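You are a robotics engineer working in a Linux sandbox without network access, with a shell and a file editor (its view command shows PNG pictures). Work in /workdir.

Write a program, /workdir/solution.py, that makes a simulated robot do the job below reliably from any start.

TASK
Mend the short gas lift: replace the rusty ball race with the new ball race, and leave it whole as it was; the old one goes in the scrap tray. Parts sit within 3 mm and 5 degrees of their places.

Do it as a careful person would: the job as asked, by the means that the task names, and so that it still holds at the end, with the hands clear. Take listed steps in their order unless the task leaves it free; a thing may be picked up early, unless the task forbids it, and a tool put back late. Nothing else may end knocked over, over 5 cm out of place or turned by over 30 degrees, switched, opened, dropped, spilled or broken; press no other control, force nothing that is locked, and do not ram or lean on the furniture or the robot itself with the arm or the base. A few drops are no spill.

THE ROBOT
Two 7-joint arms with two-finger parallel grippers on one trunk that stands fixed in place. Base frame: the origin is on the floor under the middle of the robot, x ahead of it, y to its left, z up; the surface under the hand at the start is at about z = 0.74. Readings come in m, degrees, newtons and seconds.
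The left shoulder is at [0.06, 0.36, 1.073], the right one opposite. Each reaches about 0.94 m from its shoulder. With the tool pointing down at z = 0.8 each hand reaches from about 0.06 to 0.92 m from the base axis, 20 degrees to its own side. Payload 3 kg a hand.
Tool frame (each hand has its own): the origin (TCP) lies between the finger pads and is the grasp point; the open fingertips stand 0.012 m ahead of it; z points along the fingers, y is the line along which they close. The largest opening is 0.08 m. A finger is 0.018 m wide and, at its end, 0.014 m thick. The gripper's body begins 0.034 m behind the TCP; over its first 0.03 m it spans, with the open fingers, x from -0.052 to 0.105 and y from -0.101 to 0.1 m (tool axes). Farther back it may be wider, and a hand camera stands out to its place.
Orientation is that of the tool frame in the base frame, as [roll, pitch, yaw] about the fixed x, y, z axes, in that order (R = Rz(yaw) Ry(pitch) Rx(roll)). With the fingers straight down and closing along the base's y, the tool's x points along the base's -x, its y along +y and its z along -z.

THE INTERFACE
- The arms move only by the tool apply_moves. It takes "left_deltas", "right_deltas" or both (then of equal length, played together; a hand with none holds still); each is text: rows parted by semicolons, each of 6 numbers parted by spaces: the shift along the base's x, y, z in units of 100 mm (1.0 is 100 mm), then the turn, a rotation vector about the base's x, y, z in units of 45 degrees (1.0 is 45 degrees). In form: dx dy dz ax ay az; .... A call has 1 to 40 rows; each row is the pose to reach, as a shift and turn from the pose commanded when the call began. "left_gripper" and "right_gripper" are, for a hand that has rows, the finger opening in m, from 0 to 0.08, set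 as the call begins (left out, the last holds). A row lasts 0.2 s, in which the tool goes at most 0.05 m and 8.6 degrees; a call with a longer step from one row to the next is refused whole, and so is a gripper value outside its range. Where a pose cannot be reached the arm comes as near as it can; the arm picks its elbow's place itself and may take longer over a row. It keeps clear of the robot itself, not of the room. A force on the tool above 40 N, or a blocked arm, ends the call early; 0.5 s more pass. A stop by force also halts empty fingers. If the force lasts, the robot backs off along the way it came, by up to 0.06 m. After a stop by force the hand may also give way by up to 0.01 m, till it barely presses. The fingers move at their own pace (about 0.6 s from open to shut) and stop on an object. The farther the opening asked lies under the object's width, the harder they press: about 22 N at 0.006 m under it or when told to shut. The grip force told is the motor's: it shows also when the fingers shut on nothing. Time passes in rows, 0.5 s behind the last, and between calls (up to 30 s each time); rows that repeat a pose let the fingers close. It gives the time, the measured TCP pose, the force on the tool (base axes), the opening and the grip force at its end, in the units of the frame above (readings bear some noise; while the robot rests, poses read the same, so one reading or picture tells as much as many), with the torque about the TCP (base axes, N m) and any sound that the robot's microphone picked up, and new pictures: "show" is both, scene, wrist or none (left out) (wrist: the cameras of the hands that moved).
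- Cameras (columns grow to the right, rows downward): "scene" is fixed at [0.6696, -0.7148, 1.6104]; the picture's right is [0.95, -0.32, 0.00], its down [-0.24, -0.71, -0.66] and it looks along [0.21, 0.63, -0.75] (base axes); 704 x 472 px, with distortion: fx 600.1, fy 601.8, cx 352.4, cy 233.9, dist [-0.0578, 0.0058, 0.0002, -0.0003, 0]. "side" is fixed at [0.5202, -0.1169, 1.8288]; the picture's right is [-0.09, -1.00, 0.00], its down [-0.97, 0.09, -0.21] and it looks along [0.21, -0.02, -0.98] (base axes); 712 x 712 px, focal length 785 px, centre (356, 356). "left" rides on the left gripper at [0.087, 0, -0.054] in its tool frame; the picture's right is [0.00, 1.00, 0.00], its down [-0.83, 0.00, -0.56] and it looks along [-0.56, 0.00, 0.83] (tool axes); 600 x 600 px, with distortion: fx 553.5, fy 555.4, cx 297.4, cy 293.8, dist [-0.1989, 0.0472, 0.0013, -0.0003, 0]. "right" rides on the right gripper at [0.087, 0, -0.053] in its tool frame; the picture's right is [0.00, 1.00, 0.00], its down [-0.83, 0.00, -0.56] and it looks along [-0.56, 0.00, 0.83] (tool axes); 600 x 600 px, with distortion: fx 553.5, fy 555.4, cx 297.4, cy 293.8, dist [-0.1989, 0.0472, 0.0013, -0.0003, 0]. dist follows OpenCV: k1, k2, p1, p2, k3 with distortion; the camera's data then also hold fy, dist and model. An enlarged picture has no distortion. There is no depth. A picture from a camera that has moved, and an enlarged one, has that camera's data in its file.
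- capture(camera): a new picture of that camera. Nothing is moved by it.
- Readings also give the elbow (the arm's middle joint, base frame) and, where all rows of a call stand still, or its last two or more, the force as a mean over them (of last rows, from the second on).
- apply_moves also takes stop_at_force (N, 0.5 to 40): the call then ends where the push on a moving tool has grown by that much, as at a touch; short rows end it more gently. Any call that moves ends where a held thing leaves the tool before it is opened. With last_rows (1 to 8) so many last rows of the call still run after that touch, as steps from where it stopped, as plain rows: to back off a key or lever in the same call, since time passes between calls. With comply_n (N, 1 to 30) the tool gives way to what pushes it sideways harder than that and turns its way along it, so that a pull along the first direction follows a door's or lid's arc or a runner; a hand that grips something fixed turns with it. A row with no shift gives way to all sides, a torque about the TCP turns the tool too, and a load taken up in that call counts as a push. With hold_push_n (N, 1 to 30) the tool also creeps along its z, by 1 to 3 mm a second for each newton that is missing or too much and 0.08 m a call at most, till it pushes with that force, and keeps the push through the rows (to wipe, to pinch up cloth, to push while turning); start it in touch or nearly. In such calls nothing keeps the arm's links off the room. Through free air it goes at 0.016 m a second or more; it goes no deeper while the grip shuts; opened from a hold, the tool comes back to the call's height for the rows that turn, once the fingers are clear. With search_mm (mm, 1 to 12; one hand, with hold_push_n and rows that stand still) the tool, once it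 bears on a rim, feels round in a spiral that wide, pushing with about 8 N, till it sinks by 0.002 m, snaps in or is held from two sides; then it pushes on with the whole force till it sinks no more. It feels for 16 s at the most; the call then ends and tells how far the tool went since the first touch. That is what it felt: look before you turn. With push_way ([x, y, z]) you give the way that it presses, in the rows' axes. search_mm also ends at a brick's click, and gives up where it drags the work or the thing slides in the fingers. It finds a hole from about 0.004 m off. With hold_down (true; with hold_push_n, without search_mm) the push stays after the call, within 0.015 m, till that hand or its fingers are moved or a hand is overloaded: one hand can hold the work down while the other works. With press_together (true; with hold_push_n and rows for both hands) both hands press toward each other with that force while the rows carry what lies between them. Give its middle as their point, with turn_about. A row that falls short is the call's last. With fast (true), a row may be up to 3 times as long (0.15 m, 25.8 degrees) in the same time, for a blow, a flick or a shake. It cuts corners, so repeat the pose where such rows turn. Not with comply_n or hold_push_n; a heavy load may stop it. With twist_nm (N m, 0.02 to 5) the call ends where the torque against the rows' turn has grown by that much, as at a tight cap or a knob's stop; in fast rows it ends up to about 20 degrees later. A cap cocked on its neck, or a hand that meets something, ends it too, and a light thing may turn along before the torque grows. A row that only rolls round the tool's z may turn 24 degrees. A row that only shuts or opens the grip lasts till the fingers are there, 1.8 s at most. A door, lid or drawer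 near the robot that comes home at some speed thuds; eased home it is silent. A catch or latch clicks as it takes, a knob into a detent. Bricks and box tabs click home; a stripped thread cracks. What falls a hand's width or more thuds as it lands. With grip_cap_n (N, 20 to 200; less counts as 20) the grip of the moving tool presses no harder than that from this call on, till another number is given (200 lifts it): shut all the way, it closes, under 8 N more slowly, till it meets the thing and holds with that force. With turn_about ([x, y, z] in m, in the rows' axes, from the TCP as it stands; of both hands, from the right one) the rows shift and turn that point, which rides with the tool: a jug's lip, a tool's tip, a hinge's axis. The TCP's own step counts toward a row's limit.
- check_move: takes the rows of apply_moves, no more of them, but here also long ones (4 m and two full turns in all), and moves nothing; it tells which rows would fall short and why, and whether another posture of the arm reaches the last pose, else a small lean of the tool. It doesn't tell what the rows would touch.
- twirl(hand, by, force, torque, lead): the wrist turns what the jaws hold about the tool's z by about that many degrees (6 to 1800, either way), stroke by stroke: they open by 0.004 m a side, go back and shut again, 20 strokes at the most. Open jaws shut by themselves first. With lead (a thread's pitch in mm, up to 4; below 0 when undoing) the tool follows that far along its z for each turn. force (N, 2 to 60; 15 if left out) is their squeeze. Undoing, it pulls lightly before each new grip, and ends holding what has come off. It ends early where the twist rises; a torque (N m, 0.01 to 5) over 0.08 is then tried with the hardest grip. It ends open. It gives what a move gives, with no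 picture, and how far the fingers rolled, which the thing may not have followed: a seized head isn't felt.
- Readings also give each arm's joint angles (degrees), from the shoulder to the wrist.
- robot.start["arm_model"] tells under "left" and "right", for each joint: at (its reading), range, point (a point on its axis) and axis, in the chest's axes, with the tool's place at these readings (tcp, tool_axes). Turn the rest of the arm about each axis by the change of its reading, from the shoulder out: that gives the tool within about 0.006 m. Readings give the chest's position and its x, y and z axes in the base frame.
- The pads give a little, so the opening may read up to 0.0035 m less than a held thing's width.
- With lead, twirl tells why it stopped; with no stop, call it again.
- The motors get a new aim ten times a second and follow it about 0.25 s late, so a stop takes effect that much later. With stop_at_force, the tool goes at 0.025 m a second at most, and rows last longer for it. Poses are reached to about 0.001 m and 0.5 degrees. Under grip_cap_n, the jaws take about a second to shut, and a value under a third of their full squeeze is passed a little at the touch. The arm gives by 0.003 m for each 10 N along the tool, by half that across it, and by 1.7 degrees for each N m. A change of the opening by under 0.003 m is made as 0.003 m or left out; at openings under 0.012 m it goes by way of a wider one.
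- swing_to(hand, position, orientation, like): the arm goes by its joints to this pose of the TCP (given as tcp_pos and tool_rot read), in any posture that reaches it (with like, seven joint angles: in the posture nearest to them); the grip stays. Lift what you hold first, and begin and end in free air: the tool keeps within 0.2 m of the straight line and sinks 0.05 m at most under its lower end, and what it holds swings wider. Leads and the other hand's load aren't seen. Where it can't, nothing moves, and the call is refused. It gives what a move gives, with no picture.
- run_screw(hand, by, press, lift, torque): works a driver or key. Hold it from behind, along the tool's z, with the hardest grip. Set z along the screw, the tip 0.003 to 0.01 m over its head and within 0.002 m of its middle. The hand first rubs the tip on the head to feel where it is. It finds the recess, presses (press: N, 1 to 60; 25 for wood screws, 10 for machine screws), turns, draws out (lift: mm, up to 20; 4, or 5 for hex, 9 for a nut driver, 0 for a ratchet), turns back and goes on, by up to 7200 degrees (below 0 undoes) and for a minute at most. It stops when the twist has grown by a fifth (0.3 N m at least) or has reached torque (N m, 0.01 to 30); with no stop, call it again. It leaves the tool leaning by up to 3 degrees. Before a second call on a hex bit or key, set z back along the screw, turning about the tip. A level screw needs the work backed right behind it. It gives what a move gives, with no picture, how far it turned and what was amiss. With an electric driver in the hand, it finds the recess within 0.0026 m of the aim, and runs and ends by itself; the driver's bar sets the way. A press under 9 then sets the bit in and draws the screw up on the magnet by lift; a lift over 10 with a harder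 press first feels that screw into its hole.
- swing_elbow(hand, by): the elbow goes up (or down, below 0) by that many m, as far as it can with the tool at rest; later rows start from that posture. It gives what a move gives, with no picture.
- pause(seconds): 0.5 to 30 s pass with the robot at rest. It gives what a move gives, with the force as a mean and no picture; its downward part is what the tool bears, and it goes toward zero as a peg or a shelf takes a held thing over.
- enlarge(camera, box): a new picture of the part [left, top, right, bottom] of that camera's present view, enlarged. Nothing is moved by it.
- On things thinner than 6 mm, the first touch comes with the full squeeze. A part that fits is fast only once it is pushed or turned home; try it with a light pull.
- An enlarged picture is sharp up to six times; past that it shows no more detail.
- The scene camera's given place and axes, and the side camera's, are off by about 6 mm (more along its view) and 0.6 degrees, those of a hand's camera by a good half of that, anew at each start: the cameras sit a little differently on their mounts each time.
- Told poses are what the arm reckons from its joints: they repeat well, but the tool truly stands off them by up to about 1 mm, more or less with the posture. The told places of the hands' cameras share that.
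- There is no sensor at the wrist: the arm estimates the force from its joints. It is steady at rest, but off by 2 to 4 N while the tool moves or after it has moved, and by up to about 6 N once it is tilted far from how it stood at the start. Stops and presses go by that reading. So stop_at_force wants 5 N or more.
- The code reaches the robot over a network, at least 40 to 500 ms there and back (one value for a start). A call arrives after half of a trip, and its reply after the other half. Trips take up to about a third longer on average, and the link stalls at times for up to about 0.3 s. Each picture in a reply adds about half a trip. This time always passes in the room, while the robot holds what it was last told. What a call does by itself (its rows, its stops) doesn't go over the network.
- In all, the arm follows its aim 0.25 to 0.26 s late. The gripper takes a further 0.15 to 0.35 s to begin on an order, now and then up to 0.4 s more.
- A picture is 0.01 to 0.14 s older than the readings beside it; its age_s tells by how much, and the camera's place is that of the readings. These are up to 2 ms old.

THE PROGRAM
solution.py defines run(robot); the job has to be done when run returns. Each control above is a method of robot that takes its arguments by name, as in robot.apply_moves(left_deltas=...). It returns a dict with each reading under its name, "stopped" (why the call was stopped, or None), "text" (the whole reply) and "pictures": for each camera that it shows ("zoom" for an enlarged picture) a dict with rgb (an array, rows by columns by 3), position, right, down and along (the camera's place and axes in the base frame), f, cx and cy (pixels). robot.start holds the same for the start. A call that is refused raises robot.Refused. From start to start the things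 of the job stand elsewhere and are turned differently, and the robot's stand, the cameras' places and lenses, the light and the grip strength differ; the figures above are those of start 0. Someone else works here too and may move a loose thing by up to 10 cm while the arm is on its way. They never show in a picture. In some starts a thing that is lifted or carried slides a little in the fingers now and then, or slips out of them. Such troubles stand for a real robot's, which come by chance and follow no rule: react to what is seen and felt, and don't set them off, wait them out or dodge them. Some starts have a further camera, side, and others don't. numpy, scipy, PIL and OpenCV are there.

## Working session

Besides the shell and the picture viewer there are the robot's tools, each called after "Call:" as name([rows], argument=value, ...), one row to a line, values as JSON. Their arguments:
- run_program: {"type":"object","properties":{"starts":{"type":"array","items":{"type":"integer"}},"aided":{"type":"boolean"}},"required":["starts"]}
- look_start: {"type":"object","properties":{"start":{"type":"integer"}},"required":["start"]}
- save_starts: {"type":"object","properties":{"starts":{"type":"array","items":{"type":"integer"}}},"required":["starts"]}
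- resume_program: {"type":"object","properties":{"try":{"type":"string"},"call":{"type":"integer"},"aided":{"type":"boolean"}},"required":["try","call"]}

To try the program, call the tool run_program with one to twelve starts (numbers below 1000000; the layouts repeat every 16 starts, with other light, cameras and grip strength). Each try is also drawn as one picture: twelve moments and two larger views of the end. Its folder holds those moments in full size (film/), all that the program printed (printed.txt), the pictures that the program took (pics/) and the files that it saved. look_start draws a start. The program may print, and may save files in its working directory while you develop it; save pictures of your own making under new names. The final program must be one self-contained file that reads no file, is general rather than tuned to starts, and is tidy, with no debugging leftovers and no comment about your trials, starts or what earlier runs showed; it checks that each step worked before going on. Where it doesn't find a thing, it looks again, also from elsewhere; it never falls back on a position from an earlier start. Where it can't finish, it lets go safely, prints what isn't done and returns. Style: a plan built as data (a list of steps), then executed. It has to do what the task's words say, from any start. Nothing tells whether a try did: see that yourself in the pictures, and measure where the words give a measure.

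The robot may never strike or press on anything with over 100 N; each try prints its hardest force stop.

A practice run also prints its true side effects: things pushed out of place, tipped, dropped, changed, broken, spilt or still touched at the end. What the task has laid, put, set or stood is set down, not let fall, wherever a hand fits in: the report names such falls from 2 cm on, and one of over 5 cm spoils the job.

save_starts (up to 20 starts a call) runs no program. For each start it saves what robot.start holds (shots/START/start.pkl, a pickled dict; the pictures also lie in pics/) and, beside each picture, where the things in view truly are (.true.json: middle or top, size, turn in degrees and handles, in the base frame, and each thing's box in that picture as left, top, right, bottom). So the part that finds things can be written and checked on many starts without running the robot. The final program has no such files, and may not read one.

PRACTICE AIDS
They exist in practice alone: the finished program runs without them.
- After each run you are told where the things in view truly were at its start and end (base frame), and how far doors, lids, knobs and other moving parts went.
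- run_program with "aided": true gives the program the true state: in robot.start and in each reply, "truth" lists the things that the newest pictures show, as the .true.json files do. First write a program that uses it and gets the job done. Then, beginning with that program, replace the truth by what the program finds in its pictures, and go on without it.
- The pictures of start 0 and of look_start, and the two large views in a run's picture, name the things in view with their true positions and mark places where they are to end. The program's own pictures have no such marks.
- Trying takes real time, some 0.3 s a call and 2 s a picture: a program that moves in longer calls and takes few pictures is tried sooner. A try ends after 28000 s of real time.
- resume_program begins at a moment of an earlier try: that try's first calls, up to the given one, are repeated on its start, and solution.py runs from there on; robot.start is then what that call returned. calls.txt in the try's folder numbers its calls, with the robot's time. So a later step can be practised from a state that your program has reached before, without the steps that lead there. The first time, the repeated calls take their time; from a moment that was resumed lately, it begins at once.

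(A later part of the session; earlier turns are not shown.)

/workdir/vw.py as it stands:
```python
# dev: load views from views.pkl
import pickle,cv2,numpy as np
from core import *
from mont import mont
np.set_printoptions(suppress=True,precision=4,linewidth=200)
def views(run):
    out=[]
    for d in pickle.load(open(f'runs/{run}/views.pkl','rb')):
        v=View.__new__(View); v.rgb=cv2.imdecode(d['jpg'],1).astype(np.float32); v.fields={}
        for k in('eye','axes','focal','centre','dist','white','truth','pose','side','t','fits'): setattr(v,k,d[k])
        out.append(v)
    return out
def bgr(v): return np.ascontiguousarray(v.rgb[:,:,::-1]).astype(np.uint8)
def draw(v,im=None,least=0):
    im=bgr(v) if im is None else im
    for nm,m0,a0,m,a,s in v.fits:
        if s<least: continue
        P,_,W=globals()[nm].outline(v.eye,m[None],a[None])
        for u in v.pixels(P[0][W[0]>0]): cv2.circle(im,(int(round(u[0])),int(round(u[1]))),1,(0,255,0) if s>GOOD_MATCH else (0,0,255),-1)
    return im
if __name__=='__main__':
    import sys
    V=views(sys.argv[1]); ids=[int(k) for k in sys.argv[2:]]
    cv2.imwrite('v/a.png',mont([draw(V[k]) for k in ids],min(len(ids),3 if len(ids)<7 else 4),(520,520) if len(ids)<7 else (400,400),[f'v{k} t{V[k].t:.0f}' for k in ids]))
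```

```bash
cd /workdir && sed -n 520,1000p core.py
```

```text
        for view in views:
            plain = (view.roughness() < SMOOTH) & (np.linalg.norm(view.colours()[..., :2], axis=2) < 0.1)
            labels, count = ndimage.label(ndimage.binary_opening(plain, iterations=2))
            if count:
                largest = labels == np.bincount(labels.ravel())[1:].argmax() + 1
                self.bare |= view.overhead(ndimage.binary_closing(largest, iterations=3), self.table) > 0.5
        self.top = np.cumsum(self.bare, axis=0) > 0
        things = self.top & ~self.bare
        cores, _ = ndimage.label(inland(things) > 0.025)
        distant = (cores > 0) & np.isin(cores, cores[apart(GRID, self.lift) > WORK_AREA])
        self.foreign = things & (inland(~distant) < 0.04)
        self.others = Obstacle(GRID[::5, ::5][self.foreign[::5, ::5]], 0.0, self.table + 0.08, sure=False)

    def colour_map(self, view, colour, height, size):
        """How far a patch of that size, at that height over each place, has the colour."""
        return cv2.blur(view.overhead(view.likeness(COLOURS[colour]), self.table + height), (int(size / CELL),) * 2)

    def peak(self, score, least):
        return np.r_[GRID.reshape(-1, 2)[score.argmax()], self.table] if score.max() > least else None

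    def find_lift(self, views):
        """The lift is the red cap that stands over a blue plate."""
        top = self.parts["cap"].seat + 0.004
        self.lift = self.peak(sum(self.colour_map(view, "blue", PLATE_HEIGHT, 0.1) * self.colour_map(view, "red", top, 0.02)
                                  for view in views), 0.1)
        if self.lift is not None:
            for name, part in self.parts.items():
                if name != "new race":
                    part.middle, part.lost = self.lift + part.seat * UP, False

    def find_new_race(self, views):
        green = sum(self.colour_map(view, "green", 0.014, 0.024) for view in views)
        spot = self.peak(green * (apart(GRID, self.lift) < WORK_AREA), 0.3)
        if spot is not None:
            self.parts["new race"].seen_at(Sighting(spot + 0.012 * UP, UP, 0.0))

    def refine_lift(self, part):
        """A part seen in its seat tells more exactly where the rod and the table are."""
        foot, trust = part.middle - part.seat * UP, 0.8 if part.shape is CAP else 0.4
        if part.axis[2] > 0.995 and abs(foot[2] - self.table) < (0.01 if part.shape is CAP else 0.003):
            self.table += trust * (foot[2] - self.table)
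            seated = [other for other in self.parts.values() if other is not part and self.on_rod(other)]
            self.lift = np.r_[foot[:2], self.table]
            for other in seated:
                other.middle = self.lift + other.seat * UP

    def tray_rim(self, tray):
        sides = np.array([level(tray[2]), level(tray[2] + 90)]) * TRAY_HALF[:, None]
        corners = np.array([[1, 1], [-1, 1], [-1, -1], [1, -1]]) @ sides + [*tray[:2], self.table + TRAY_HEIGHT]
        return np.stack([corners, np.roll(corners, 1, 0)], 1)

    def find_tray(self, views):
        """Fit the tray's rim round the largest red patch; tells whether it was found."""
        best = GOOD_MATCH - 0.1
        found = None
        for view in views:
            spot = self.peak(self.colour_map(view, "red", TRAY_HEIGHT / 2, 0.08), 0.35)
            for yaw in (0, 60, 120) if spot is not None else ():
                shift, turn, match = fit_edges(view, self.tray_rim([*spot[:2], yaw]), [0.025, 0.025, 0.002], 30)
                if match > best:
                    best, found = match, np.r_[spot[:2] + shift[:2], yaw + turn]
        self.tray = self.tray if found is None else found
        return found is not None

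    def on_rod(self, part):
        return not part.lost and apart(part.middle, self.lift) < 0.02 and part.middle[2] > self.table + 0.08

    def is_at(self, part, place):
        if part.lost:
            return False
        if place == "tray":
            if self.tray is None or part.middle[2] > self.table + TRAY_HEIGHT:
                return False
            off = np.array([level(self.tray[2]), level(self.tray[2] + 90)])[:, :2] @ (part.middle[:2] - self.tray[:2])
            return bool((np.abs(off) < TRAY_HALF).all())
        if place == "bay":
            return (part.axis[2] > 0.99 or not part.neck) and self.crowding(part, part.middle) < 25
        return part.axis[2] > 0.995 and np.abs(part.middle - self.lift - part.seat * UP).max() < 0.003

    def obstacles(self, but=None, column=True):
        if self.lift is None:
            return []
        found = [self.others]
        if column:
            found.append(Obstacle(self.lift, COLUMN_RADIUS, self.table + ROD_HEIGHT + 0.005))
        if self.tray is not None:
            found.append(Obstacle(strokes(self.tray_rim(self.tray))[0], 0.003, self.table + TRAY_HEIGHT))
        return found + [part for part in self.parts.values()
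                        if part is not but and not part.lost and (column or not self.on_rod(part))]

    def rate(self, hand, poses, opening, obstacles, stroke=0.0):
        """The cost of each pose: infinite out of reach or in collision, and growing near either."""
        cost = np.maximum(hand.posture(poses)[3], hand.posture(raised(poses, stroke))[3])
        cost += np.abs(poses[:, 4]) / 8 + (np.maximum(np.abs(poses[:, 4]) - 65, 0) / 4) ** 2
        cost -= 0.7 * (np.abs(wrap(poses[:, 3:] - hand.pose[3:])).max(1) < 6)
        able = np.flatnonzero(np.isfinite(cost))
        if not len(able):
            return cost
        centres, radii = hand.balls(poses[able], opening)
        finger = np.arange(len(radii)) < FINGERS
        margin, weight = np.where(finger, 0.003, 0.022), np.where(finger, 1, 10)
        over_table = np.where(finger, 1, centres[..., 2] - self.table)
        for distance, sure in [(over_table, True)] + [(o.distance(centres), o.sure) for o in obstacles]:
            lack = np.maximum(1 - (distance - radii) / margin, 0)
            if sure:
                cost[able] += np.where(lack.max(1) > 0.8, np.inf, lack ** 2 @ weight)
            else:
                cost[able] += (lack ** 2).sum(1)
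        return cost

    def orientations(self, hand, point, tilts, first_yaw=0.0, roll=0.0):
        yaws = hand.unwound(first_yaw + np.arange(0, 360, 15), point)
        return np.array([[*point, yaw, tilt, roll] for tilt in tilts for yaw in yaws])

    def grasps(self, hand, part, opening, clutter):
        """Ways to take the part, cheapest first: cost, pose and the part's place in the tool frame."""
        if part.neck and abs(part.axis[2]) < 0.7:
            return [grasp for neck in (part.neck, 0.0, -part.neck) for grasp in self.grasps_at(hand, part, neck, opening, clutter)]
        return self.grasps_at(hand, part, part.neck * np.sign(part.axis[2]), opening, clutter)

    def grasps_at(self, hand, part, neck, opening, clutter):
        spot = part.middle + neck * part.axis
        poses = self.orientations(hand, spot, range(-70, 71, 5), bearing(part.axis) if abs(part.axis[2]) < 0.99 else 0)
        poses[:, 2] = np.maximum(spot[2], part.middle[2] - part.shape.depth(part.axis) + 0.0017 + fingertip_depth(poses))
        turns = frames(poses)
        spots, axes = np.einsum("ni,nij->nj", spot - poses[:, :3], turns), part.axis @ turns
        on_rod = self.on_rod(part)
        stroke = self.clear_of_rod(part) - part.middle[2] if on_rod else 0.04
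        cost = self.rate(hand, poses, opening, self.obstacles(part, not on_rod) + clutter, stroke)
        cost += (axes[:, 1] / 0.15) ** 2
        centres, radii = hand.balls(poses, opening)
        cost[(np.abs(axes[:, 1]) > 0.55) | ((part.distance(centres) - radii)[:, FINGERS:].min(1) < 0.003)] = np.inf
        for side, pose in part.shunned:
            near = (np.abs(wrap(poses[:, 3] - pose[3], 180)) < 20) & (np.abs(poses[:, 4] - pose[4]) < 8)
            cost += 6 * near * (side == hand.side and apart(pose, spot) < 0.01)
        axes = unit(axes * [1, 0, 1])    # the pads turn the part square to them
        middles = spots - neck * axes
        if part.reversible:
            axes *= np.where(axes[:, 2:] > 0, -1, 1)
        pitches = np.round(np.degrees(np.arctan2(axes[:, 0], axes[:, 2])) / 5)
        cheapest = {pitches[k]: k for k in np.argsort(-cost) if np.isfinite(cost[k])}
        return [(cost[k], poses[k], Sighting(middles[k], axes[k], 0.0)) for k in cheapest.values()]

    def clear_of_rod(self, part):
        """The height of the part's middle when it hangs well over the rod."""
        return self.table + ROD_HEIGHT + 0.016 + part.shape.height / 2

    def release(self, hand, part, hold, place):
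        """The cost and the best pose for setting down a part that sits in the hand as hold tells.

        In a bay, a part that the hand cannot turn upright may be laid on its side, or left upside down."""
        forward, sideways, upward = DOWN @ hold.axis
        pitch = np.degrees(np.arctan2(forward, upward))
        roll = np.clip(np.degrees(np.arctan2(sideways, max(upward, 0.5))), -8, 8)
        rests = {0: 0, 90: 40, -90: 40, 180: 0 if part.reversible else 80} if place == "bay" else {0: 0}
        tilts = {wrap(pitch + rest + lean): extra + (lean / 6) ** 2 for rest, extra in rests.items()
                 for lean in ((0,) if place == "rod" else (-18, -9, 0, 9, 18)) if abs(wrap(pitch + rest + lean)) < 82}
        if not tilts or (place == "tray" and self.tray is None):
            return np.inf, None
        if place == "rod":
            spots = [self.lift + (part.seat - part.shape.height / 2) * UP]
        elif place == "tray":
            spots = [np.r_[self.tray[:2], self.table + TRAY_FLOOR] + off * level(self.tray[2]) for off in (0, -0.018, 0.018)]
        else:
            spots = [np.r_[bay[:2], self.table] for bay in part.bays]
        stroke = self.clear_of_rod(part) - self.table - part.seat if place == "rod" else 0.04
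        least, best = np.inf, None
        for rank, spot in enumerate(spots):
            penalty = rank * (3 if place == "bay" else 0.5)
            if penalty - 0.7 > least:
                break
            poses = self.orientations(hand, spot, tilts, roll=roll)
            turns = frames(poses)
            poses[:, :3] += part.shape.depth(turns @ hold.axis)[:, None] * UP - turns @ hold.middle
            if place != "rod":
                poses[:, 2] = np.maximum(poses[:, 2], spot[2] + fingertip_depth(poses))
            cost = self.rate(hand, poses, 2 * part.shape.radius + 0.012, self.obstacles(part, place != "rod"), stroke)
            cost += penalty + np.array([tilts[tilt] for tilt in poses[:, 4]])
            if cost.min() < least:
                least, best = cost.min(), poses[cost.argmin()]
        return least, best

    def plan(self, part, place, opening, clutter):
        """The hand, grasp and hold that serve best to bring the part to the place or, failing that, to its bay."""
        grasps = [(*grasp, hand) for hand in self.hands for grasp in self.grasps(hand, part, opening, clutter)]
        grasps.sort(key=lambda grasp: grasp[0])
        for goal in dict.fromkeys([place, "bay"]):
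            least, best = np.inf, None
            for cost, pose, hold, hand in grasps:
                if cost - 0.7 < least:
                    cost += self.release(hand, part, hold, goal)[0]
                    if cost < least:
                        least, best = cost, (hand, pose, hold)
            if best:
                return best
        raise Stuck("no hand can get at the part")

    def pressing_pose(self, part):
        """The hand and pose that put the closed fingertips on top of a part on the rod."""
        choices = []
        for hand in self.hands:
            poses = self.orientations(hand, part.middle + part.shape.height / 2 * UP, (0, 5, 10, 15))
            poses[:, :3] -= 0.012 * frames(poses)[:, :, 2]
            cost = self.rate(hand, poses, 0.0, self.obstacles(part, False), 0.03) + poses[:, 4] / 4
            choices.append((cost.min(), hand, poses[cost.argmin()]))
        return min(choices, key=lambda choice: choice[0])[1:]

    def crowding(self, part, spots):
        """A cost for how near other things, and their bays, are to each spot."""
        tall = part.neck > 0
        wishes = [(self.lift, 0.13)] + [(spot, 0.08) for spot in self.taken_spots]
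        if self.tray is not None:
            wishes.append((self.tray, 0.18 if tall else 0.12))
        for other in self.parts.values():
            if other is not part and other.middle is not None:
                kept = (other.bays or [])[:1] if self.on_rod(other) else [other.middle]
                wishes += [(point, 0.16 if tall or other.neck else 0.07) for point in kept]
        return sum(100 * np.maximum(1 - apart(spots, point) / wish, 0) ** 2 for point, wish in wishes)

    def choose_bays(self, part):
        """Bare spots for the part: near the lift, away from the table's edge, easy to reach over level ground."""
        room, edge = inland(self.bare) - part.shape.radius, inland(self.top)
        free = (room > 0.012) & (np.indices(room.shape) % 8 == 0).all(0)
        spots = np.c_[GRID[free], np.full(free.sum(), self.table)]
        ways = np.linspace(self.lift, spots, 20)
        under = room[tuple(np.rint((ways[..., :2] - GRID[0, 0]) / CELL).astype(int).transpose(2, 0, 1))]
        bumpy = ((under < 0) & (apart(ways, self.lift) > 0.1)).mean(0) * apart(spots, self.lift)
        brink = np.maximum(1 - edge[free] / 0.15, 0)
        cost = 150 * bumpy + 24 * brink if part.neck else 15 * bumpy + 12 * brink
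        cost += self.crowding(part, spots) + 12 * apart(spots, self.lift) + 6 * np.maximum(1 - room[free] / 0.035, 0)
        cost += 40 * np.maximum(np.min([apart(spots, hand.shoulder) for hand in self.hands], 0) - 0.76, 0)
        grip, obstacles = (part.shape.height / 2 + part.neck + 0.01) * UP, self.obstacles(part)
        rated, part.bays = np.zeros(len(spots), bool), []
        while len(part.bays) < 5 and np.isfinite(cost).any():
            k = cost.argmin()
            if rated[k]:
                part.bays.append(spots[k])
                cost[apart(spots, spots[k]) < 0.1] = np.inf
            else:
                poses = [self.orientations(hand, spots[k] + grip, (0, 10, 20)) for hand in self.hands]
                ease = sorted(self.rate(hand, some, 0.05, obstacles).min() for hand, some in zip(self.hands, poses))
                cost[k] += ease[0] + 0.1 * min(ease[1], 10)
                rated[k] = True

    def way(self, hand, goal):
        """Legs to the goal: straight up, across at the least height that clears everything, straight down."""
        count = int(max(apart(hand.pose, goal) / 0.015, np.abs(goal[3:] - hand.pose[3:]).max() / 8)) + 2
        line = np.linspace(hand.pose, goal, count)
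        part, obstacles = hand.load, [o for o in self.obstacles(hand.load) if o.sure]
        if part:
            cargo = hand.hold.middle + part.spine()[:, None] * hand.hold.axis
            turns = frames(line)
            floor = self.table + 0.035 + part.shape.depth(turns @ hand.hold.axis) - (turns @ hand.hold.middle)[:, 2]
        else:
            floor = np.maximum(line[:, 2], self.table + ROD_HEIGHT + 0.03)
        line[:, 2] = floor
        excess = np.linalg.norm(hand.posture(line)[0] - hand.shoulder, axis=1, keepdims=True) - FULL_REACH + 0.012
        line[:, :2] += np.maximum(excess, 0) * unit(hand.shoulder[:2] - line[:, :2])
        for _ in range(30):
            centres, radii = hand.balls(line, max(hand.opening, 0.04))
            radii += np.where(np.arange(len(radii)) < FINGERS, 0.008, 0.018)
            if part:
                centres = np.hstack([centres, line[:, None, :3] + cargo @ turns.transpose(0, 2, 1)])
                radii = np.r_[radii, [part.shape.radius + 0.005] * len(cargo)]
            gaps = np.min([centres[..., 2] - self.table] + [o.distance(centres) for o in obstacles], 0) - radii
            line[:, 2] += 0.01 * (gaps.min(1) < 0)
        needed = ndimage.maximum_filter1d(np.where(line[:, 2] > floor, line[:, 2], 0), 3)
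        bridged = np.minimum(np.maximum.accumulate(needed), np.maximum.accumulate(needed[::-1])[::-1])
        line[:, 2] = np.maximum(floor, bridged)
        return line[0], line, goal


# ---------------------------------------------------------------- the job

@dataclass(eq=False)
class Lookout:
    hand: Hand
    pose: np.ndarray
    known_edges: np.ndarray = None    # the edges seen from here at the survey


LOOKOUTS = [(0.57, 0.1, 0), (0.71, 0.2, -15), (0.57, 0.35, 0), (0.57, 0.6, 0)]    # x, y to the hand's own side, tilt
ATTEMPTS = 8


class Job:
    def __init__(self, robot):
        self.robot = robot
        self.sounds = []
        self.hands = [Hand(robot, side, self.sounds) for side in ("left", "right")]
        self.bench = Bench(self.hands)
        self.lookouts = [Lookout(hand, np.array([x, y * hand.sign, 1.1, 0, tilt, 0]))
                         for hand in self.hands for x, y, tilt in LOOKOUTS]

    # -- moving

    def travel(self, hand, goal, opening=None):
        """Bring a hand to a pose, with the other one out of the way."""
        for other in self.hands:
            if other is not hand and not alike(other.pose, other.rest):
                other.follow(*self.bench.way(other, other.rest))
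        legs = [goal] if alike(hand.pose, goal) else self.bench.way(hand, goal)
        hand.follow(*legs, pace=CARRYING if hand.load else BRISK, opening=opening)

    def back_off(self):
        """After a setback, an empty hand that is down among the things opens a little and rises."""
        for hand in self.hands:
            if hand.pose[2] < self.bench.table + ROD_HEIGHT + 0.025 and not hand.load:
                hand.grip(min(hand.opening + 0.01, 0.07))
                hand.nudge(0.04)

    # -- looking

    def visit(self, lookout):
        self.travel(lookout.hand, lookout.pose, 0.08)
        return lookout.hand.look()

    def nearest_lookouts(self, point):
        point = self.bench.lift if point is None else point
        return sorted(self.lookouts, key=lambda lookout: apart(lookout.pose + [0.12, 0, 0, 0, 0, 0], point))

    def watch(self, hand, part):
        """Look at a part that should be under the hand, and note where it really is; returns the picture."""
        bench = self.bench
        view = hand.look(part.middle, 0.045 + 0.6 * part.neck)
        for shift in (0.005, (0.014, 0.014, 0.006)):
            sighting = locate(view, part.shape, part.middle, part.axis, shift, 0.3)
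            if part.confirms(view, sighting):
                part.seen_at(sighting)
                return view
        sighting = None if bench.on_rod(part) else self.recognise(part, view, part.middle, 0.016)
        part.lost = True
        if not sighting:
            raise Setback("the part is not where it was")
        part.seen_at(sighting)
        return view

    def watch_tray(self, hand):
        for rise in (0.0, 0.12):
            hand.follow(raised(hand.pose, rise), pace=CARRYING)
            if self.bench.find_tray([hand.look()]):
                return
        self.bench.tray = None

    def watch_load(self, hand):
        """Note how the part sits in the fingers, for it may have slid or swung there; returns the picture."""
        view = hand.look(hand.pose[:3] - 0.018 * UP, 0.04 + hand.load.neck / 2)
        for swing in (0, 30, -30, 60, -60):
            turn = hand.frame @ Rotation.from_euler("y", swing, degrees=True).as_matrix()
            sighting = locate(view, hand.load.shape, hand.pose[:3] + turn @ hand.hold.middle, turn @ hand.hold.axis, 0.005, 0.3)
            if sighting.match > GOOD_MATCH:
                hand.hold = Sighting((sighting.middle - hand.pose[:3]) @ hand.frame, sighting.axis @ hand.frame, sighting.match)
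                break
        return view

    def recognise(self, part, view, spot, shift):
        """Try each way in which the part may rest on the line of sight through a spot."""
        faces = [UP] if part.reversible else [UP, -UP]
        sides = [level(yaw) for yaw in range(0, 180 * len(faces), 30)]
        found = []
        for axis in faces + sides:
            height = self.bench.table + 0.006 + part.shape.depth(axis)
            middle = spot + (view.eye - spot) * (height - spot[2]) / (view.eye[2] - spot[2])
            sighting = locate(view, part.shape, middle, axis, (shift, shift, 0.007), 0.3)
            others = [p for p in self.bench.parts.values() if p is not part and not p.lost]
            if part.confirms(view, sighting) and all(np.linalg.norm(p.middle - sighting.middle) > 0.006 for p in others):
                found.append(sighting)
                if part.reversible and sighting.match > 0.6:
                    break
        return max(found, key=lambda sighting: sighting.match, default=None)

    def suspects(self, part, lookout, view):
        """Spots in a lookout's picture that have new edges and the part's colour, the likeliest first."""
        size = max(part.shape.radius, part.shape.height / 3)
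        height = self.bench.table + size / 2
        edges = view.roughness() > SHARP
        fresh, old, tint = (cv2.GaussianBlur(view.overhead(image, height), (0, 0), 0.7 * size / CELL)
                            for image in (edges & ~lookout.known_edges, edges, view.likeness(COLOURS[part.colour])))
        score = (0.85 * fresh + 0.15 * old * ~self.bench.foreign) * (0.15 + tint) * size / 0.013
        for other in self.bench.parts.values():
            if other is not part and not other.lost:
                score *= view.overhead(view.silhouette(other.shape, other.middle, other.axis), height) < 0.5
        while score.max() > 0:
            spot = np.r_[GRID.reshape(-1, 2)[score.argmax()], height]
            yield score.max(), spot
            score *= apart(GRID, spot) > 2 * size

    def search_rod(self, hand, part):
        """Whether the part is on the rod: in its seat, or caught higher up."""
        bench = self.bench
        view = hand.look(bench.lift + (part.seat + 0.015) * UP, 0.035 + part.neck)
        found = [locate(view, part.shape, bench.lift + height * UP, UP, (0.004, 0.004, 0.005), 0.3)
                 for height in np.arange(part.seat + 0.003, part.seat + 0.045, 0.01)]
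        return max((s for s in found if part.confirms(view, s)), key=lambda s: s.match, default=None)

    def search(self, part):
        """Look for a lost part from one lookout after another, first for clear signs of it and then for faint ones."""
        self.hands[0].read(self.robot.pause(seconds=2))
        for least, most in ((0.12, 3), (0.03, 6)):
            for number, lookout in enumerate(self.nearest_lookouts(part.middle)):
                hand, view = lookout.hand, self.visit(lookout)
                sighting = None
                if number < 3 and part.middle is not None and apart(part.middle, self.bench.lift) < 0.04:
                    sighting = self.search_rod(hand, part)
                for _, (score, spot) in zip(range(most), self.suspects(part, lookout, view)):
                    if not sighting and score > least:
                        closer = hand.look(spot, 0.035 + 1.5 * part.neck)
                        sighting = self.recognise(part, closer, spot, 0.01 + part.neck / 3)
                if sighting:
                    part.seen_at(sighting)
                    return
        raise Stuck("the part is nowhere to be seen")

    def search_tray(self):
        if not any(self.bench.find_tray([self.visit(lookout)]) for lookout in self.nearest_lookouts(self.bench.tray)):
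            raise Stuck("the scrap tray is nowhere to be seen")

    # -- taking and putting

    def low_things(self, part, view):
        """Pins, edges and the like round a part that lies on the bench, as obstacles for the fingertips."""
        ground = part.middle[2] - part.shape.depth(part.axis)
        steps = np.arange(-0.04, 0.04, 0.0015)
        grid = np.stack(np.meshgrid(steps, steps), -1) + part.middle[:2]
        own = ndimage.binary_dilation(view.silhouette(part.shape, part.middle, part.axis), iterations=14)
        labels, _ = ndimage.label((view.roughness() > 0.6 * SHARP) & ~own)
        marked = view.overhead((labels > 0) & (np.bincount(labels.ravel())[labels] > 40), ground + 0.003, grid) > 0.5
        return [Obstacle(grid[marked], 0.0, ground + 0.007, sure=False)] if marked.any() else []

    def take(self, part, place):
        """Pick a part up, in a way that suits the place it is to go to; returns the hand."""
        bench, width = self.bench, 2 * part.shape.radius
        clutter, looked = [], None
        for _ in range(6):
            on_rod = bench.on_rod(part)
            opening = width + (0.018 if on_rod or part.neck else 0.011)
            hand, grasp, hold = bench.plan(part, place, opening, clutter)
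            hover = raised(grasp, max(0.04, (bench.table + ROD_HEIGHT + 0.03 - grasp[2]) * on_rod))
            if looked is hand and alike(hand.pose, hover):
                break
            with part.trying(hand, grasp):
                self.travel(hand, hover, opening)
            view, looked = self.watch(hand, part), hand
            if bench.on_rod(part):
                bench.refine_lift(part)
            else:
                clutter = clutter or self.low_things(part, view)
        else:
            raise Setback("the part does not keep still")
        with part.trying(hand, grasp):
            if hand.follow(hover, grasp, pace=GENTLE, touch=7):
                if hand.pose[2] > grasp[2] + 0.0025:
                    raise Setback("a finger met something")
                hand.follow(raised(hand.pose, 0.001))
            hand.grip(0)
            if not width - 0.0045 < hand.opening < width + 0.0025:
                raise Setback("the fingers did not close on the part")
        hand.load, hand.hold, part.lost = part, hold, True
        rise = bench.clear_of_rod(part) - part.middle[2] if on_rod else 0.035
        hand.follow(raised(hand.pose, rise), pace=(0.002, 0.002) if on_rod and part.shape is CAP else (0.008, 0.008))
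        return hand

    def thread(self, hand, pose):
        """Lower the held part over the rod, giving way sideways; tells whether it got on and near its seat."""
        engaged = ROD_HEIGHT - hand.load.seat + hand.load.shape.height / 2
        aim, near = raised(pose, -0.003), pose[2] + min(engaged - 0.0045, 0.012)
        hand.follow(np.r_[pose[:2], hand.pose[2], pose[3:]], aim, pace=GENTLE, touch=10)
        for _ in range(3):
            if hand.pose[2] < near:
                break
            pushed_to = hand.pose[:2]
            hand.follow(np.r_[2 * pushed_to - aim[:2], hand.pose[2], aim[3:]], pace=GENTLE, touch=10)
            aim[:2] = pushed_to
            hand.follow(aim, pace=(0.002, 0.002), touch=10)
        return hand.pose[2] < near

    def put(self, hand, place):
        """Set the held part down at the place or, if the hand cannot do that, in its bay; then look at it."""
        bench, part = self.bench, hand.load
        self.watch_load(hand)
        looked = False
```

```bash
cd /workdir && sed -n 1000,1600p core.py
```

```text
        looked = False
        for _ in range(10):
            cost, pose = bench.release(hand, part, hand.hold, place)
            if not np.isfinite(cost):
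                if place == "bay":
                    bench.give_up_bay(part)
                place, looked = "bay", False
                continue
            rise = {"rod": bench.clear_of_rod(part) - bench.table - part.seat, "tray": 0.08, "bay": 0.035}[place]
            hover = raised(pose, rise)
            if not (looked and alike(hand.pose, hover)):
                self.travel(hand, hover)
                view, looked = self.watch_load(hand), True
                if place == "rod" and not part.neck and abs(pose[4]) < 30:
                    tip = locate(view, ROD_TIP, bench.lift + ROD_HEIGHT * UP, UP, (0.003, 0.003, 0.001))
                    bench.lift[:2] = tip.middle[:2] if tip.match > GOOD_MATCH else bench.lift[:2]
                if place == "tray":
                    self.watch_tray(hand)
                continue
            if place == "rod":
                down = self.thread(hand, pose)
            else:
                touched = hand.follow(hover, raised(pose, -0.008), pace=GENTLE, touch=6)
                down = touched and hand.pose[2] < pose[2] + 0.005
                if not down and place == "bay":
                    bench.give_up_bay(part)
            if down:
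                break
            hand.follow(np.r_[hand.pose[:2], hover[2], hand.pose[3:]], pace=CARRYING)
            looked = False
        else:
            raise Setback("the part would not go down")
        self.let_go(hand, place)

    def let_go(self, hand, place):
        bench, part, hand.load = self.bench, hand.load, None
        axis = hand.frame @ hand.hold.axis
        part.seen_at(Sighting(hand.pose[:3] + hand.frame @ hand.hold.middle, UP if axis[2] > 0.9 else axis, 0.0))
        hand.grip(2 * part.shape.radius + 0.012)
        rise = {"rod": max(bench.table + ROD_HEIGHT + 0.03 - hand.pose[2], 0.04), "tray": 0.08, "bay": 0.04}[place]
        hand.follow(raised(hand.pose, rise), pace=CARRYING)
        self.watch(hand, part)
        if place == "tray":
            self.watch_tray(hand)

    # -- the steps

    def survey(self):
        """Look over the whole bench from the lookouts, and set each camera right on the way."""
        bench, views = self.bench, []
        for lookout in self.lookouts:
            view = self.visit(lookout)
            shift = lookout.hand.camera_shift
            if lookout.hand.camera_match < 0.7:
                lookout.hand.calibrate()
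            view.eye += lookout.hand.frame @ (lookout.hand.camera_shift - shift)
            lookout.known_edges = ndimage.binary_dilation(view.roughness() > 0.7 * SHARP, iterations=2)
            views.append(view)
        bench.find_lift(views)
        if bench.lift is None:
            for lookout in self.lookouts:
                lookout.pose += [-0.04, 0.03, 0.04, 0, 0, 0]
            raise Setback("the lift is not in sight")
        bench.map_table(views)
        bench.find_tray(views)
        bench.find_new_race(views)
        bench.choose_bays(bench.parts["tube"])

    def bring(self, name, place):
        """Get a part to its place: "rod", "tray", or "bay" for a free spot on the table."""
        bench, part = self.bench, self.bench.parts[name]
        for _ in range(4):
            hand = next((hand for hand in self.hands if hand.load is part), None)
            if not hand:
                if place == "tray" and bench.tray is None:
                    self.search_tray()
                if part.lost:
                    self.search(part)
                if bench.is_at(part, place):
                    return
                bench.choose_bays(part)
                hand = self.take(part, place)
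            self.put(hand, place)
        if not bench.is_at(part, place):
            raise Setback("the part is not in its place")

    def clicked(self):
        """Whether the cap has snapped on since it last came off."""
        sounds = " ".join(self.sounds)
        return sounds.rfind("snap") > sounds.rfind("pop")

    def press(self, name):
        """Push the cap home with the closed fingertips, harder and harder till it clicks."""
        bench, part = self.bench, self.bench.parts[name]
        self.bring(name, "rod")
        if self.clicked():
            return
        hand, pose = bench.pressing_pose(part)
        self.travel(hand, raised(pose, 0.025))
        hand.grip(0)
        hand.follow(raised(pose, -0.004), pace=GENTLE, touch=10)
        pushed = 0.0
        while not self.clicked() and pushed < 0.035:
            step = 0.003 if hand.force[2] < 32 else 0.01
            hand.nudge(-step)
            pushed += step
            if hand.stopped:
                break
        hand.nudge(pushed + 0.03)
        hand.grip(0.04)
        self.watch(hand, part)
        if not (self.clicked() and bench.is_at(part, "rod")):
            raise Setback("the cap did not click home")

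    def recheck(self, name, place):
        """Look afresh for a part that was placed earlier, and bring it back if it has been moved."""
        self.bench.parts[name].lost = True
        if place == "tray":
            self.search_tray()
        self.bring(name, place)

    def withdraw(self):
        """Set down whatever is still held, and take both hands away."""
        for hand in self.hands:
            if hand.load:
                self.put(hand, "bay")
            if not alike(hand.pose, hand.rest):
                hand.follow(*self.bench.way(hand, hand.rest))

    def perform(self, action, *arguments):
        """Do one step, starting it over after each setback."""
        for attempt in range(ATTEMPTS):
            try:
                if attempt:
                    self.back_off()
                return action(self, *arguments)
            except (Setback, self.robot.Refused) as setback:
                reason = setback
        raise Stuck(reason)


PLAN = [
    ("look over the bench", Job.survey),
    ("pull the cap off", Job.bring, "cap", "bay"),
    ("take the top washer off", Job.bring, "top washer", "bay"),
    ("take the outer tube off", Job.bring, "tube", "bay"),
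    ("take the upper washer off", Job.bring, "upper washer", "bay"),
    ("put the rusty race in the scrap tray", Job.bring, "rusty race", "tray"),
    ("fit the new race", Job.bring, "new race", "rod"),
    ("fit the upper washer", Job.bring, "upper washer", "rod"),
    ("fit the outer tube", Job.bring, "tube", "rod"),
    ("fit the top washer", Job.bring, "top washer", "rod"),
    ("set the cap on the rod", Job.bring, "cap", "rod"),
    ("press the cap home", Job.press, "cap"),
    ("see that the rusty race is still in the tray", Job.recheck, "rusty race", "tray"),
]


def run(robot):
    job = Job(robot)
    for number, (words, *step) in enumerate(PLAN):
        try:
            job.perform(*step)
        except Stuck as reason:
            print(f"Could not {words}: {reason}.")
            print("Not done:", "; ".join(later[0] for later in PLAN[number:]))
            break
    else:
        print("The gas lift is whole again with the new race; the rusty one is in the scrap tray.")
    try:
        job.perform(Job.withdraw)
    except Stuck as reason:
        print(f"Could not take the hands away: {reason}.")
```

```bash
cd /workdir && cat harness.py build.sh fuzz.py lg.sh t13.py
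```

```text
# ================= dev harness =================
import pickle, time, traceback, sys
np.set_printoptions(suppress=True, linewidth=220, precision=4)
_log=open('log.txt','w'); _T=[0.0]; _truth=[[]]; _views=[]; _job=[None]
def log(*a): print('%6.1f'%_T[0],*a,file=_log,flush=True)
def note(*a): log(*a); print('%6.1f'%_T[0],*a)
def _near(m):
    c=[o for o in _truth[0] if 'centre' in o and o['name']!='scrap tray']
    if not c: return ''
    o=min(c,key=lambda o:np.linalg.norm(np.array(o['centre'])-m)); return 'TRUE %s err %s tilt %s'%(o['name'],((m-o['centre'])*1000).round(1),o.get('tilt'))
class Proxy:
    def __init__(s,r): s.r=r; s.start=r.start; s.Refused=r.Refused
    def __getattr__(s,k):
        f=getattr(s.r,k)
        def g(**kw):
            try: r=f(**kw)
            except s.Refused as e: note('REFUSED',k,str(e)[:200]); raise
            if 't' in r: _T[0]=r['t']
            if r.get('pictures') and 'truth' in r: _truth[0]=r['truth']
            if k=='apply_moves':
                sd='left' if 'left_deltas' in kw else 'right'; n=kw[sd+'_deltas'].count(';')+1
                log(' ',sd[0],'n',n,'g',kw.get(sd+'_gripper'),'f',kw.get('stop_at_force'),np.array(r[sd+'_tcp_pos']),np.array(r[sd+'_tool_rot']).round(0),'F',r[sd+'_contact_force'],'w',r[sd+'_grip_width'],'q',np.array(r[sd+'_joint angles']).round().astype(int),(r['stopped'] or '')[:90],r.get('heard',''),[v for q,v in r.items() if q.startswith('hardest')] or '')
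            return r
        return g
def _wrap(cls,name,before=None,after=None):
    f=getattr(cls,name)
    def g(*a,**k):
        if before: before(*a,**k)
        t=time.process_time(); r=f(*a,**k)
        if after: after(r,time.process_time()-t,*a,**k)
        return r
    setattr(cls,name,g)
def _name(p): return next(k for k,v in _job[0].bench.parts.items() if v is p)
def _look(r,dt,h,*a):
    r.id=len(_views); _views.append(dict(jpg=cv2.imencode('.png',r.rgb.astype(np.uint8))[1],eye=r.eye.copy(),axes=r.axes,focal=r.focal,centre=r.centre,dist=r.dist,white=r.white,truth=_truth[0],pose=h.pose,side=h.side,t=_T[0],fits=[]))
_wrap(Hand,'look',after=_look)
_locate=locate
def locate(view,shape,middle,axis,shift,lean=0.0):
    t=time.process_time(); s=_locate(view,shape,middle,axis,shift,lean); nm=next(k for k in('WASHER','RACE','CAP','TUBE','ROD_TIP') if globals()[k] is shape)
    ins=view.silhouette(shape,s.middle,s.axis); col=np.median(view.colours()[ins],0).round(2) if ins.any() else None
    _views[view.id]['fits'].append((nm,middle,axis,s.middle,s.axis,s.match))
    log('    fit v%d'%view.id,nm,s.middle,s.axis.round(2),'m %.2f'%s.match,'d',((s.middle-middle)*1000).round(1),'col',col,_near(s.middle) if s.match>0.35 and nm!='ROD_TIP' else '','%.1fs'%(time.process_time()-t)); return s
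_wrap(Hand,'calibrate',after=lambda r,dt,h:log('calib',h.side,h.camera_shift*1000,h.camera_match,h.white))
_wrap(Bench,'plan',after=lambda r,dt,b,p,pl,*a:log('  plan',_name(p),pl,r[0].side,r[1],'%.1fs'%dt))
_wrap(Bench,'find_tray',after=lambda r,dt,b,v:log('  tray',r,b.tray,[(o.get('centre',o.get('top')),o.get('yaw')) for o in _truth[0] if o['name']=='scrap tray'],'%.1fs'%dt))
_wrap(Bench,'find_new_race',after=lambda r,dt,b,v:log('  lift',b.lift,'race',b.parts['new race'].middle))
_wrap(Job,'take',before=lambda j,p,pl:log('TAKE',_name(p),pl,p.middle,p.axis))
_wrap(Job,'put',before=lambda j,h,pl:log('PUT',_name(h.load),pl,'bay',h.load.bay))
_wrap(Job,'thread',after=lambda r,dt,j,h,p:log('  thread',r,((h.pose-p)[:3]*1000).round(1),h.force))
_wrap(Job,'search',before=lambda j,p:log('SEARCH',_name(p),p.middle),after=lambda r,dt,j,p:note('found',_name(p),p.middle,p.axis.round(2),'%.0fs'%dt))
_wrap(Job,'perform',before=lambda j,a,*b:(_job.__setitem__(0,j),log('==== STEP',a.__name__,b)))
_sus=Job.suspects
def _suspects(j,p,l,v):
    for sc,sp in _sus(j,p,l,v): log('   suspect v%d'%v.id,'%.3f'%sc,sp); yield sc,sp
Job.suspects=_suspects
def _init(s,*a): Exception.__init__(s,*a); note(type(s).__name__.upper(),*a)
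Setback.__init__=_init; Stuck.__init__=_init
_run=run
def run(robot):
    import os; log('cwd',os.getcwd(),robot.start['left_tcp_pos'])
    try: _run(Proxy(robot))
    except Exception: note(traceback.format_exc()[-1500:])
    finally: pickle.dump(_views,open('views.pkl','wb')); note('end cpu %.0f'%time.process_time())
#!/bin/sh
cat core.py harness.py "$@" > solution.py && python3 -c "import ast;ast.parse(open('solution.py').read())"

# ================= dev only: deliberate drops to exercise recovery =================
import os
_n=int(os.getcwd().split('start')[-1]); _rng=np.random.default_rng(_n)
_kinds={0:[('cap','bay','high'),('upper washer','rod','high'),('cap','rod','low')],
        1:[('tube','bay','topple'),('new race','rod','near')],
        2:[('top washer','bay','near'),('rusty race','tray','high'),('cap','rod','near')],
        3:[('cap','bay','flip'),('tube','rod','high')],
        4:[('tube','bay','high'),('rusty race','tray','near'),('top washer','rod','over')],
        5:[('cap','bay','topple'),('upper washer','bay','near'),('tube','rod','over')]}
_todo=list(_kinds[_n%6])
_putplace=[None]
_wrap(Job,'put',before=lambda j,h,pl:_putplace.__setitem__(0,pl))
_travel=Job.travel
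def _drop_travel(j,hand,goal,opening=None):
    t=next((t for t in _todo if hand.load and t[0]==_name(hand.load) and t[1]==_putplace[0]),None)
    if not t: return _travel(j,hand,goal,opening)
    _todo.remove(t); mode=t[2]; b=j.bench
    _,line,_=b.way(hand,goal); d=apart(line,b.lift)
    want={'over':_rng.uniform(0,.008),'near':_rng.uniform(.015,.04),'high':_rng.uniform(.04,.06)}.get(mode,9)
    k=np.abs(d-want).argmin() if want<9 else d.argmax()
    at=line[k].copy()
    if want<9: at[:2]=b.lift[:2]+unit(line[d.argmax(),:2]-b.lift[:2])*want; at[2]=max(at[2],line[d.argmin(),2])
    hand.follow(line[0],line[:k+1] if k else line[0],at,pace=CARRYING)
    if mode in('topple','flip','low'):
        at[2]+=0.06 if mode!='flip' else 0.1
        hand.follow(at); at[4]-={'topple':50 if t[0]=='tube' else 70,'flip':70,'low':30}[mode]; hand.follow(at)
    else:
        at[4]+=_rng.uniform(-6,6); at[5]+=_rng.uniform(-4,4); hand.follow(at)
    note('DROP',t,(at[:3]-b.lift).round(3))
    part,hand.load=hand.load,None; hand.grip(2*part.shape.radius+0.012); hand.load=part; hand.grip(0)
Job.travel=_drop_travel
#!/bin/sh
# lg.sh run t0 t1 : compact log slice
awk -v a=$2 -v b=$3 '$1>=a && $1<=b' runs/$1/log.txt | sed -e 's/ q \[[^]]*\]//' -e 's/  */ /g' -e 's/\[ /[/g' -e 's/ \]/]/g' -e 's/g None //' -e 's/f None //' -e 's/stopped in row/STOP/' -e 's/: the force on the tool changed by as much.*/ touch/' | cut -c1-${4:-170}
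# offline: coverage of recovery grasps over the table
from vw import *
import glob,sys,time
class R: pass
def mk(run):
    n=int(run.split('start')[1])%16
    V=[v for v in views(run) if v.dist.any()][:8]
    r=R(); r.start=pickle.load(open(f'shots/{n}/start.pkl','rb')); job=Job(r); b=job.bench
    b.find_lift(V); b.map_table(V); b.find_tray(V); b.find_new_race(V); b.choose_bays(b.parts['tube'])
    for k in ('cap','top washer','tube','upper washer'):
        p=b.parts[k]; b.choose_bays(p); p.middle=p.bays[0]+UP*p.shape.height/2
    return job,b
if __name__=='__main__':
  ims=[];lab=[]
  rng=np.random.default_rng(0)
  for run in sys.argv[1:]:
    job,b=mk(run)
    for name,state in (('tube','lie'),('cap','lie'),('cap','down'),('upper washer','lie'),('upper washer','up')):
        p=b.parts[name]; keep=p.middle,p.axis; t=time.time()
        im=np.dstack([b.bare*60+b.top*40]*3).astype(np.uint8); px=lambda q:(int((q[1]+.9)/CELL),int((q[0]-.4)/CELL))
        cnt={}
        for k in range(70):
            xy=b.lift[:2]+rng.normal(size=2)*[.13,.17]*(0.4 if k<15 else 1)+[.04,0]*np.array(k>=15)
            a={'lie':level(rng.uniform(0,360)),'down':-UP,'up':UP}[state]
            on_plate=np.abs(xy-b.lift[:2]).max()<.055
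            p.middle=np.r_[xy,b.table+p.shape.depth(a)+.012*on_plate]; p.axis=a
            if xy[0]<b.lift[0]-.085 or xy[0]>.95 or abs(xy[1])>.7: continue
            if p.distance(b.lift+UP*.02)<.02 or any(o.distance(p.middle)<p.shape.radius for o in b.obstacles(p)[2:]): continue
            b.choose_bays(p)
            try:
                h,g,hold=b.plan(p,'rod',2*p.shape.radius+(.018 if p.neck else .011),[])
                if np.isfinite(b.release(h,p,hold,'rod')[0]): res='rod'
                else:
                    c,q=b.release(h,p,hold,'bay'); az=(frames(q)@hold.axis)[2]; az=abs(az) if p.reversible else az
                    res='up' if az>.7 else 'lie' if az>-.7 else 'down'
            except Stuck: res='X'
            cnt[res]=cnt.get(res,0)+1
            col={'rod':(0,255,0),'up':(255,255,0),'lie':(0,255,255),'down':(255,0,255),'X':(0,0,255)}[res]
            cv2.circle(im,px(p.middle),3,col,-1); cv2.line(im,px(p.middle),px(p.middle+a*.03),col,1)
        p.middle,p.axis=keep; print(run,name,state,cnt,'%.0fs'%(time.time()-t),flush=True)
        c=px(b.lift)[0]; ims.append(im[70:300,c-190:c+190]); lab.append(name+' '+state)
  cv2.imwrite('v/a.png',mont(ims,5,None,lab))
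```

View /workdir/v/a.png

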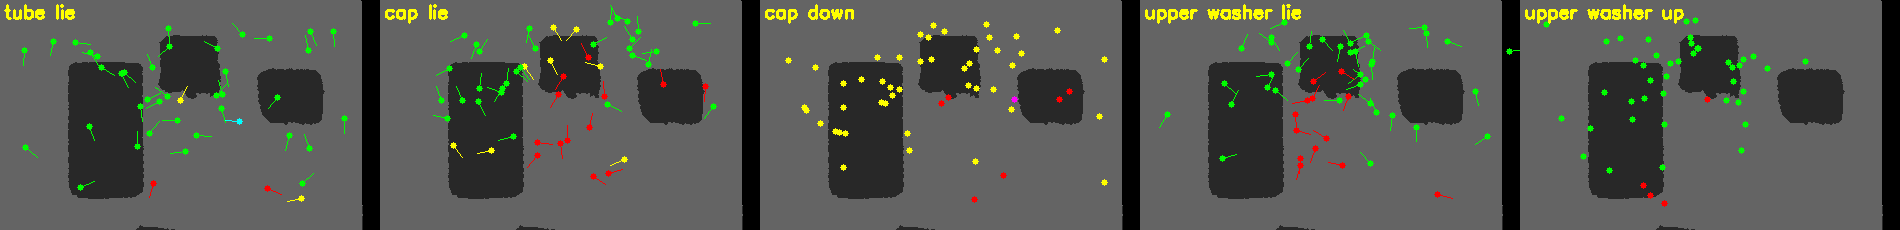

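View /workdir/start0/pics/000_scene.png

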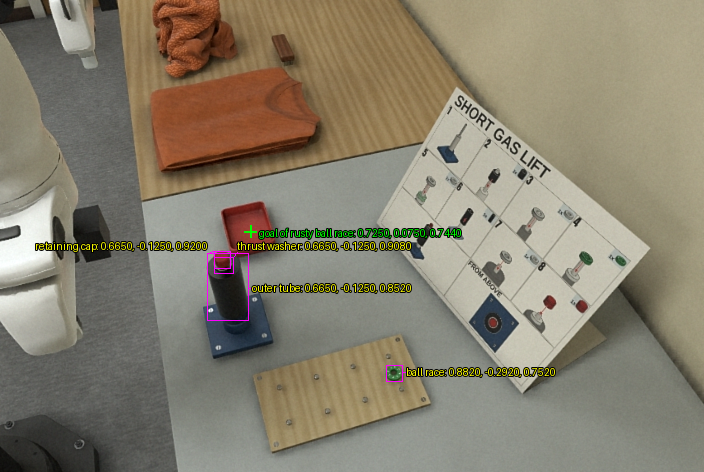

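```bash
cd /workdir && ls runs | tail -14 | tr '\n' ' '; for r in runs/011_*; do echo "== $r"; grep -E "DROP|SETBACK|STUCK|found|REFUSED" $r/log.txt | cut -c1-120 | head -14; done
```

```text
010_start7 010_start9 011_start102 011_start103 011_start104 011_start105 011_start106 011_start107 011_start108 011_start109 011_start110 011_start111 011_start112 011_start113 == runs/011_start102
  60.0 DROP ('cap', 'bay', 'high') [ 0.005 -0.056  0.219]
  62.8 SETBACK the part slipped out of the fingers
  68.3 found cap [ 0.5361 -0.2902  0.7461] [ 0.  0. -1.] 5s
 321.8 DROP ('upper washer', 'rod', 'high') [ 0.017 -0.048  0.218]
 324.4 SETBACK the part slipped out of the fingers
 330.1 found upper washer [ 0.6453 -0.1001  0.7441] [0. 0. 1.] 1s
 449.1 DROP ('cap', 'rod', 'low') [ 0.026 -0.279  0.108]
 451.8 SETBACK the part slipped out of the fingers
 624.9 found cap [0.7335 0.1251 0.7521] [-0.    0.98 -0.19] 135s
 624.9 STUCK no hand can get at the part
== runs/011_start103
 120.6 SETBACK the arm did not get where it was sent
 216.6 DROP ('new race', 'rod', 'near') [ 0.014 -0.034  0.219]
 219.5 SETBACK the part slipped out of the fingers
 260.9 found new race [ 0.7982 -0.5979  0.7531] [0. 0. 1.] 8s
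 276.3 SETBACK a finger met something
 324.6 SETBACK the part is not where it was
 339.3 found new race [ 0.6651 -0.0742  0.8893] [0. 0. 1.] 4s
 475.0 found rusty race [0.723  0.1263 0.7469] [0. 0. 1.] 1s
== runs/011_start104
  58.2 SETBACK the part slipped out of the fingers
  66.5 found cap [0.8978 0.0843 0.7473] [ 0.  0. -1.] 4s
  66.5 STUCK no hand can get at the part
== runs/011_start105
  65.2 SETBACK the arm did not get where it was sent
 157.3 SETBACK the part slipped out of the fingers
 165.8 found upper washer [0.8023 0.0106 0.7448] [0. 0. 1.] 1s
 174.5 SETBACK the part is not where it was
 209.1 found upper washer [0.8021 0.0108 0.7452] [0. 0. 1.] 8s
 229.9 SETBACK the part slipped out of the fingers
 253.1 found upper washer [ 0.7956 -0.0657  0.7467] [-0.04  0.39  0.92] 13s
 269.9 SETBACK a finger met something
 293.8 SETBACK a finger met something
 309.1 SETBACK a finger met something
 330.0 SETBACK a finger met something
 346.7 SETBACK a finger met something
 346.7 STUCK a finger met something
== runs/011_start106
 105.5 DROP ('tube', 'bay', 'high') [ 0.042 -0.003  0.312]
 108.4 SETBACK the part slipped out of the fingers
 113.8 found tube [0.9205 0.1782 0.764 ] [-0.98 -0.18 -0.01] 12s
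 170.4 STUCK there is no room on the table
 170.4 STUCK there is no room on the table
== runs/011_start107
  61.4 SETBACK the arm did not get where it was sent
 151.0 DROP ('upper washer', 'bay', 'near') [ 0.009 -0.026  0.22 ]
 153.6 SETBACK the part slipped out of the fingers
 159.1 found upper washer [ 0.7007 -0.0828  0.7579] [0.02 1.   0.05] 4s
 159.1 STUCK no hand can get at the part
== runs/011_start108
  50.1 DROP ('cap', 'bay', 'high') [-0.009  0.041  0.219]
  52.4 SETBACK the part slipped out of the fingers
 164.3 found cap [0.6908 0.1873 0.7478] [ 0.99 -0.    0.1 ] 63s
 164.3 STUCK no hand can get at the part
== runs/011_start109
 109.4 SETBACK the arm did not get where it was sent
 214.2 DROP ('new race', 'rod', 'near') [ 0.017 -0.024  0.22 ]
 216.6 SETBACK the part slipped out of the fingers
 234.8 found new race [ 0.8373 -0.2573  0.7455] [0. 0. 1.] 5s
 405.8 found rusty race [0.7222 0.2261 0.748 ] [0. 0. 1.] 1s
== runs/011_start110
  79.7 DROP ('top washer', 'bay', 'near') [ 0.002 -0.028  0.22 ]
  82.1 SETBACK the part slipped out of the fingers
  87.4 found top washer [ 0.7509 -0.2067  0.7531] [0. 0. 1.] 2s
 190.3 DROP ('rusty race', 'tray', 'high') [0.016 0.052 0.219]
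 192.9 SETBACK the part slipped out of the fingers
 397.7 STUCK the part is nowhere to be seen
== runs/011_start111
  57.2 SETBACK the arm did not get where it was sent
 263.9 DROP ('tube', 'rod', 'high') [ 0.041 -0.009  0.311]
 266.3 SETBACK the part slipped out of the fingers
 297.8 found tube [ 0.9226 -0.0326  0.7785] [ 0.98  0.17 -0.05] 26s
 297.8 STUCK no hand can get at the part
== runs/011_start112
  98.0 DROP ('tube', 'bay', 'high') [ 0.055 -0.009  0.312]
 100.7 SETBACK the part slipped out of the fingers
 105.9 found tube [ 0.8296 -0.2899  0.7749] [-0.97 -0.25  0.  ] 6s
 129.8 SETBACK the part slipped out of the fingers
 139.5 found tube [ 0.8171 -0.1638  0.7666] [-0.01  1.   -0.03] 6s
 139.5 STUCK no hand can get at the part
== runs/011_start113
  71.9 SETBACK the arm did not get where it was sent
 177.7 DROP ('upper washer', 'bay', 'near') [ 0.004 -0.026  0.22 ]
 180.8 SETBACK the part slipped out of the fingers
 186.8 found upper washer [ 0.7643 -0.2719  0.7517] [ 0.03 -0.    1.  ] 2s
 218.8 SETBACK the part is not where it was
 234.8 found upper washer [ 0.7216 -0.0948  0.7602] [0.55 0.84 0.  ] 2s
 315.7 SETBACK the part would not go down
 321.6 SETBACK the part slipped out of the fingers
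 332.1 found upper washer [ 0.7785 -0.363   0.7435] [0. 0. 1.] 1s
 498.5 DROP ('tube', 'rod', 'over') [0.    0.    0.312]
 501.8 SETBACK the part slipped out of the fingers
 507.5 found tube [0.6679 0.0236 0.8509] [0. 0. 1.] 3s
 570.8 SETBACK the arm did not get where it was sent
 573.3 SETBACK the arm did not get where it was sent
```

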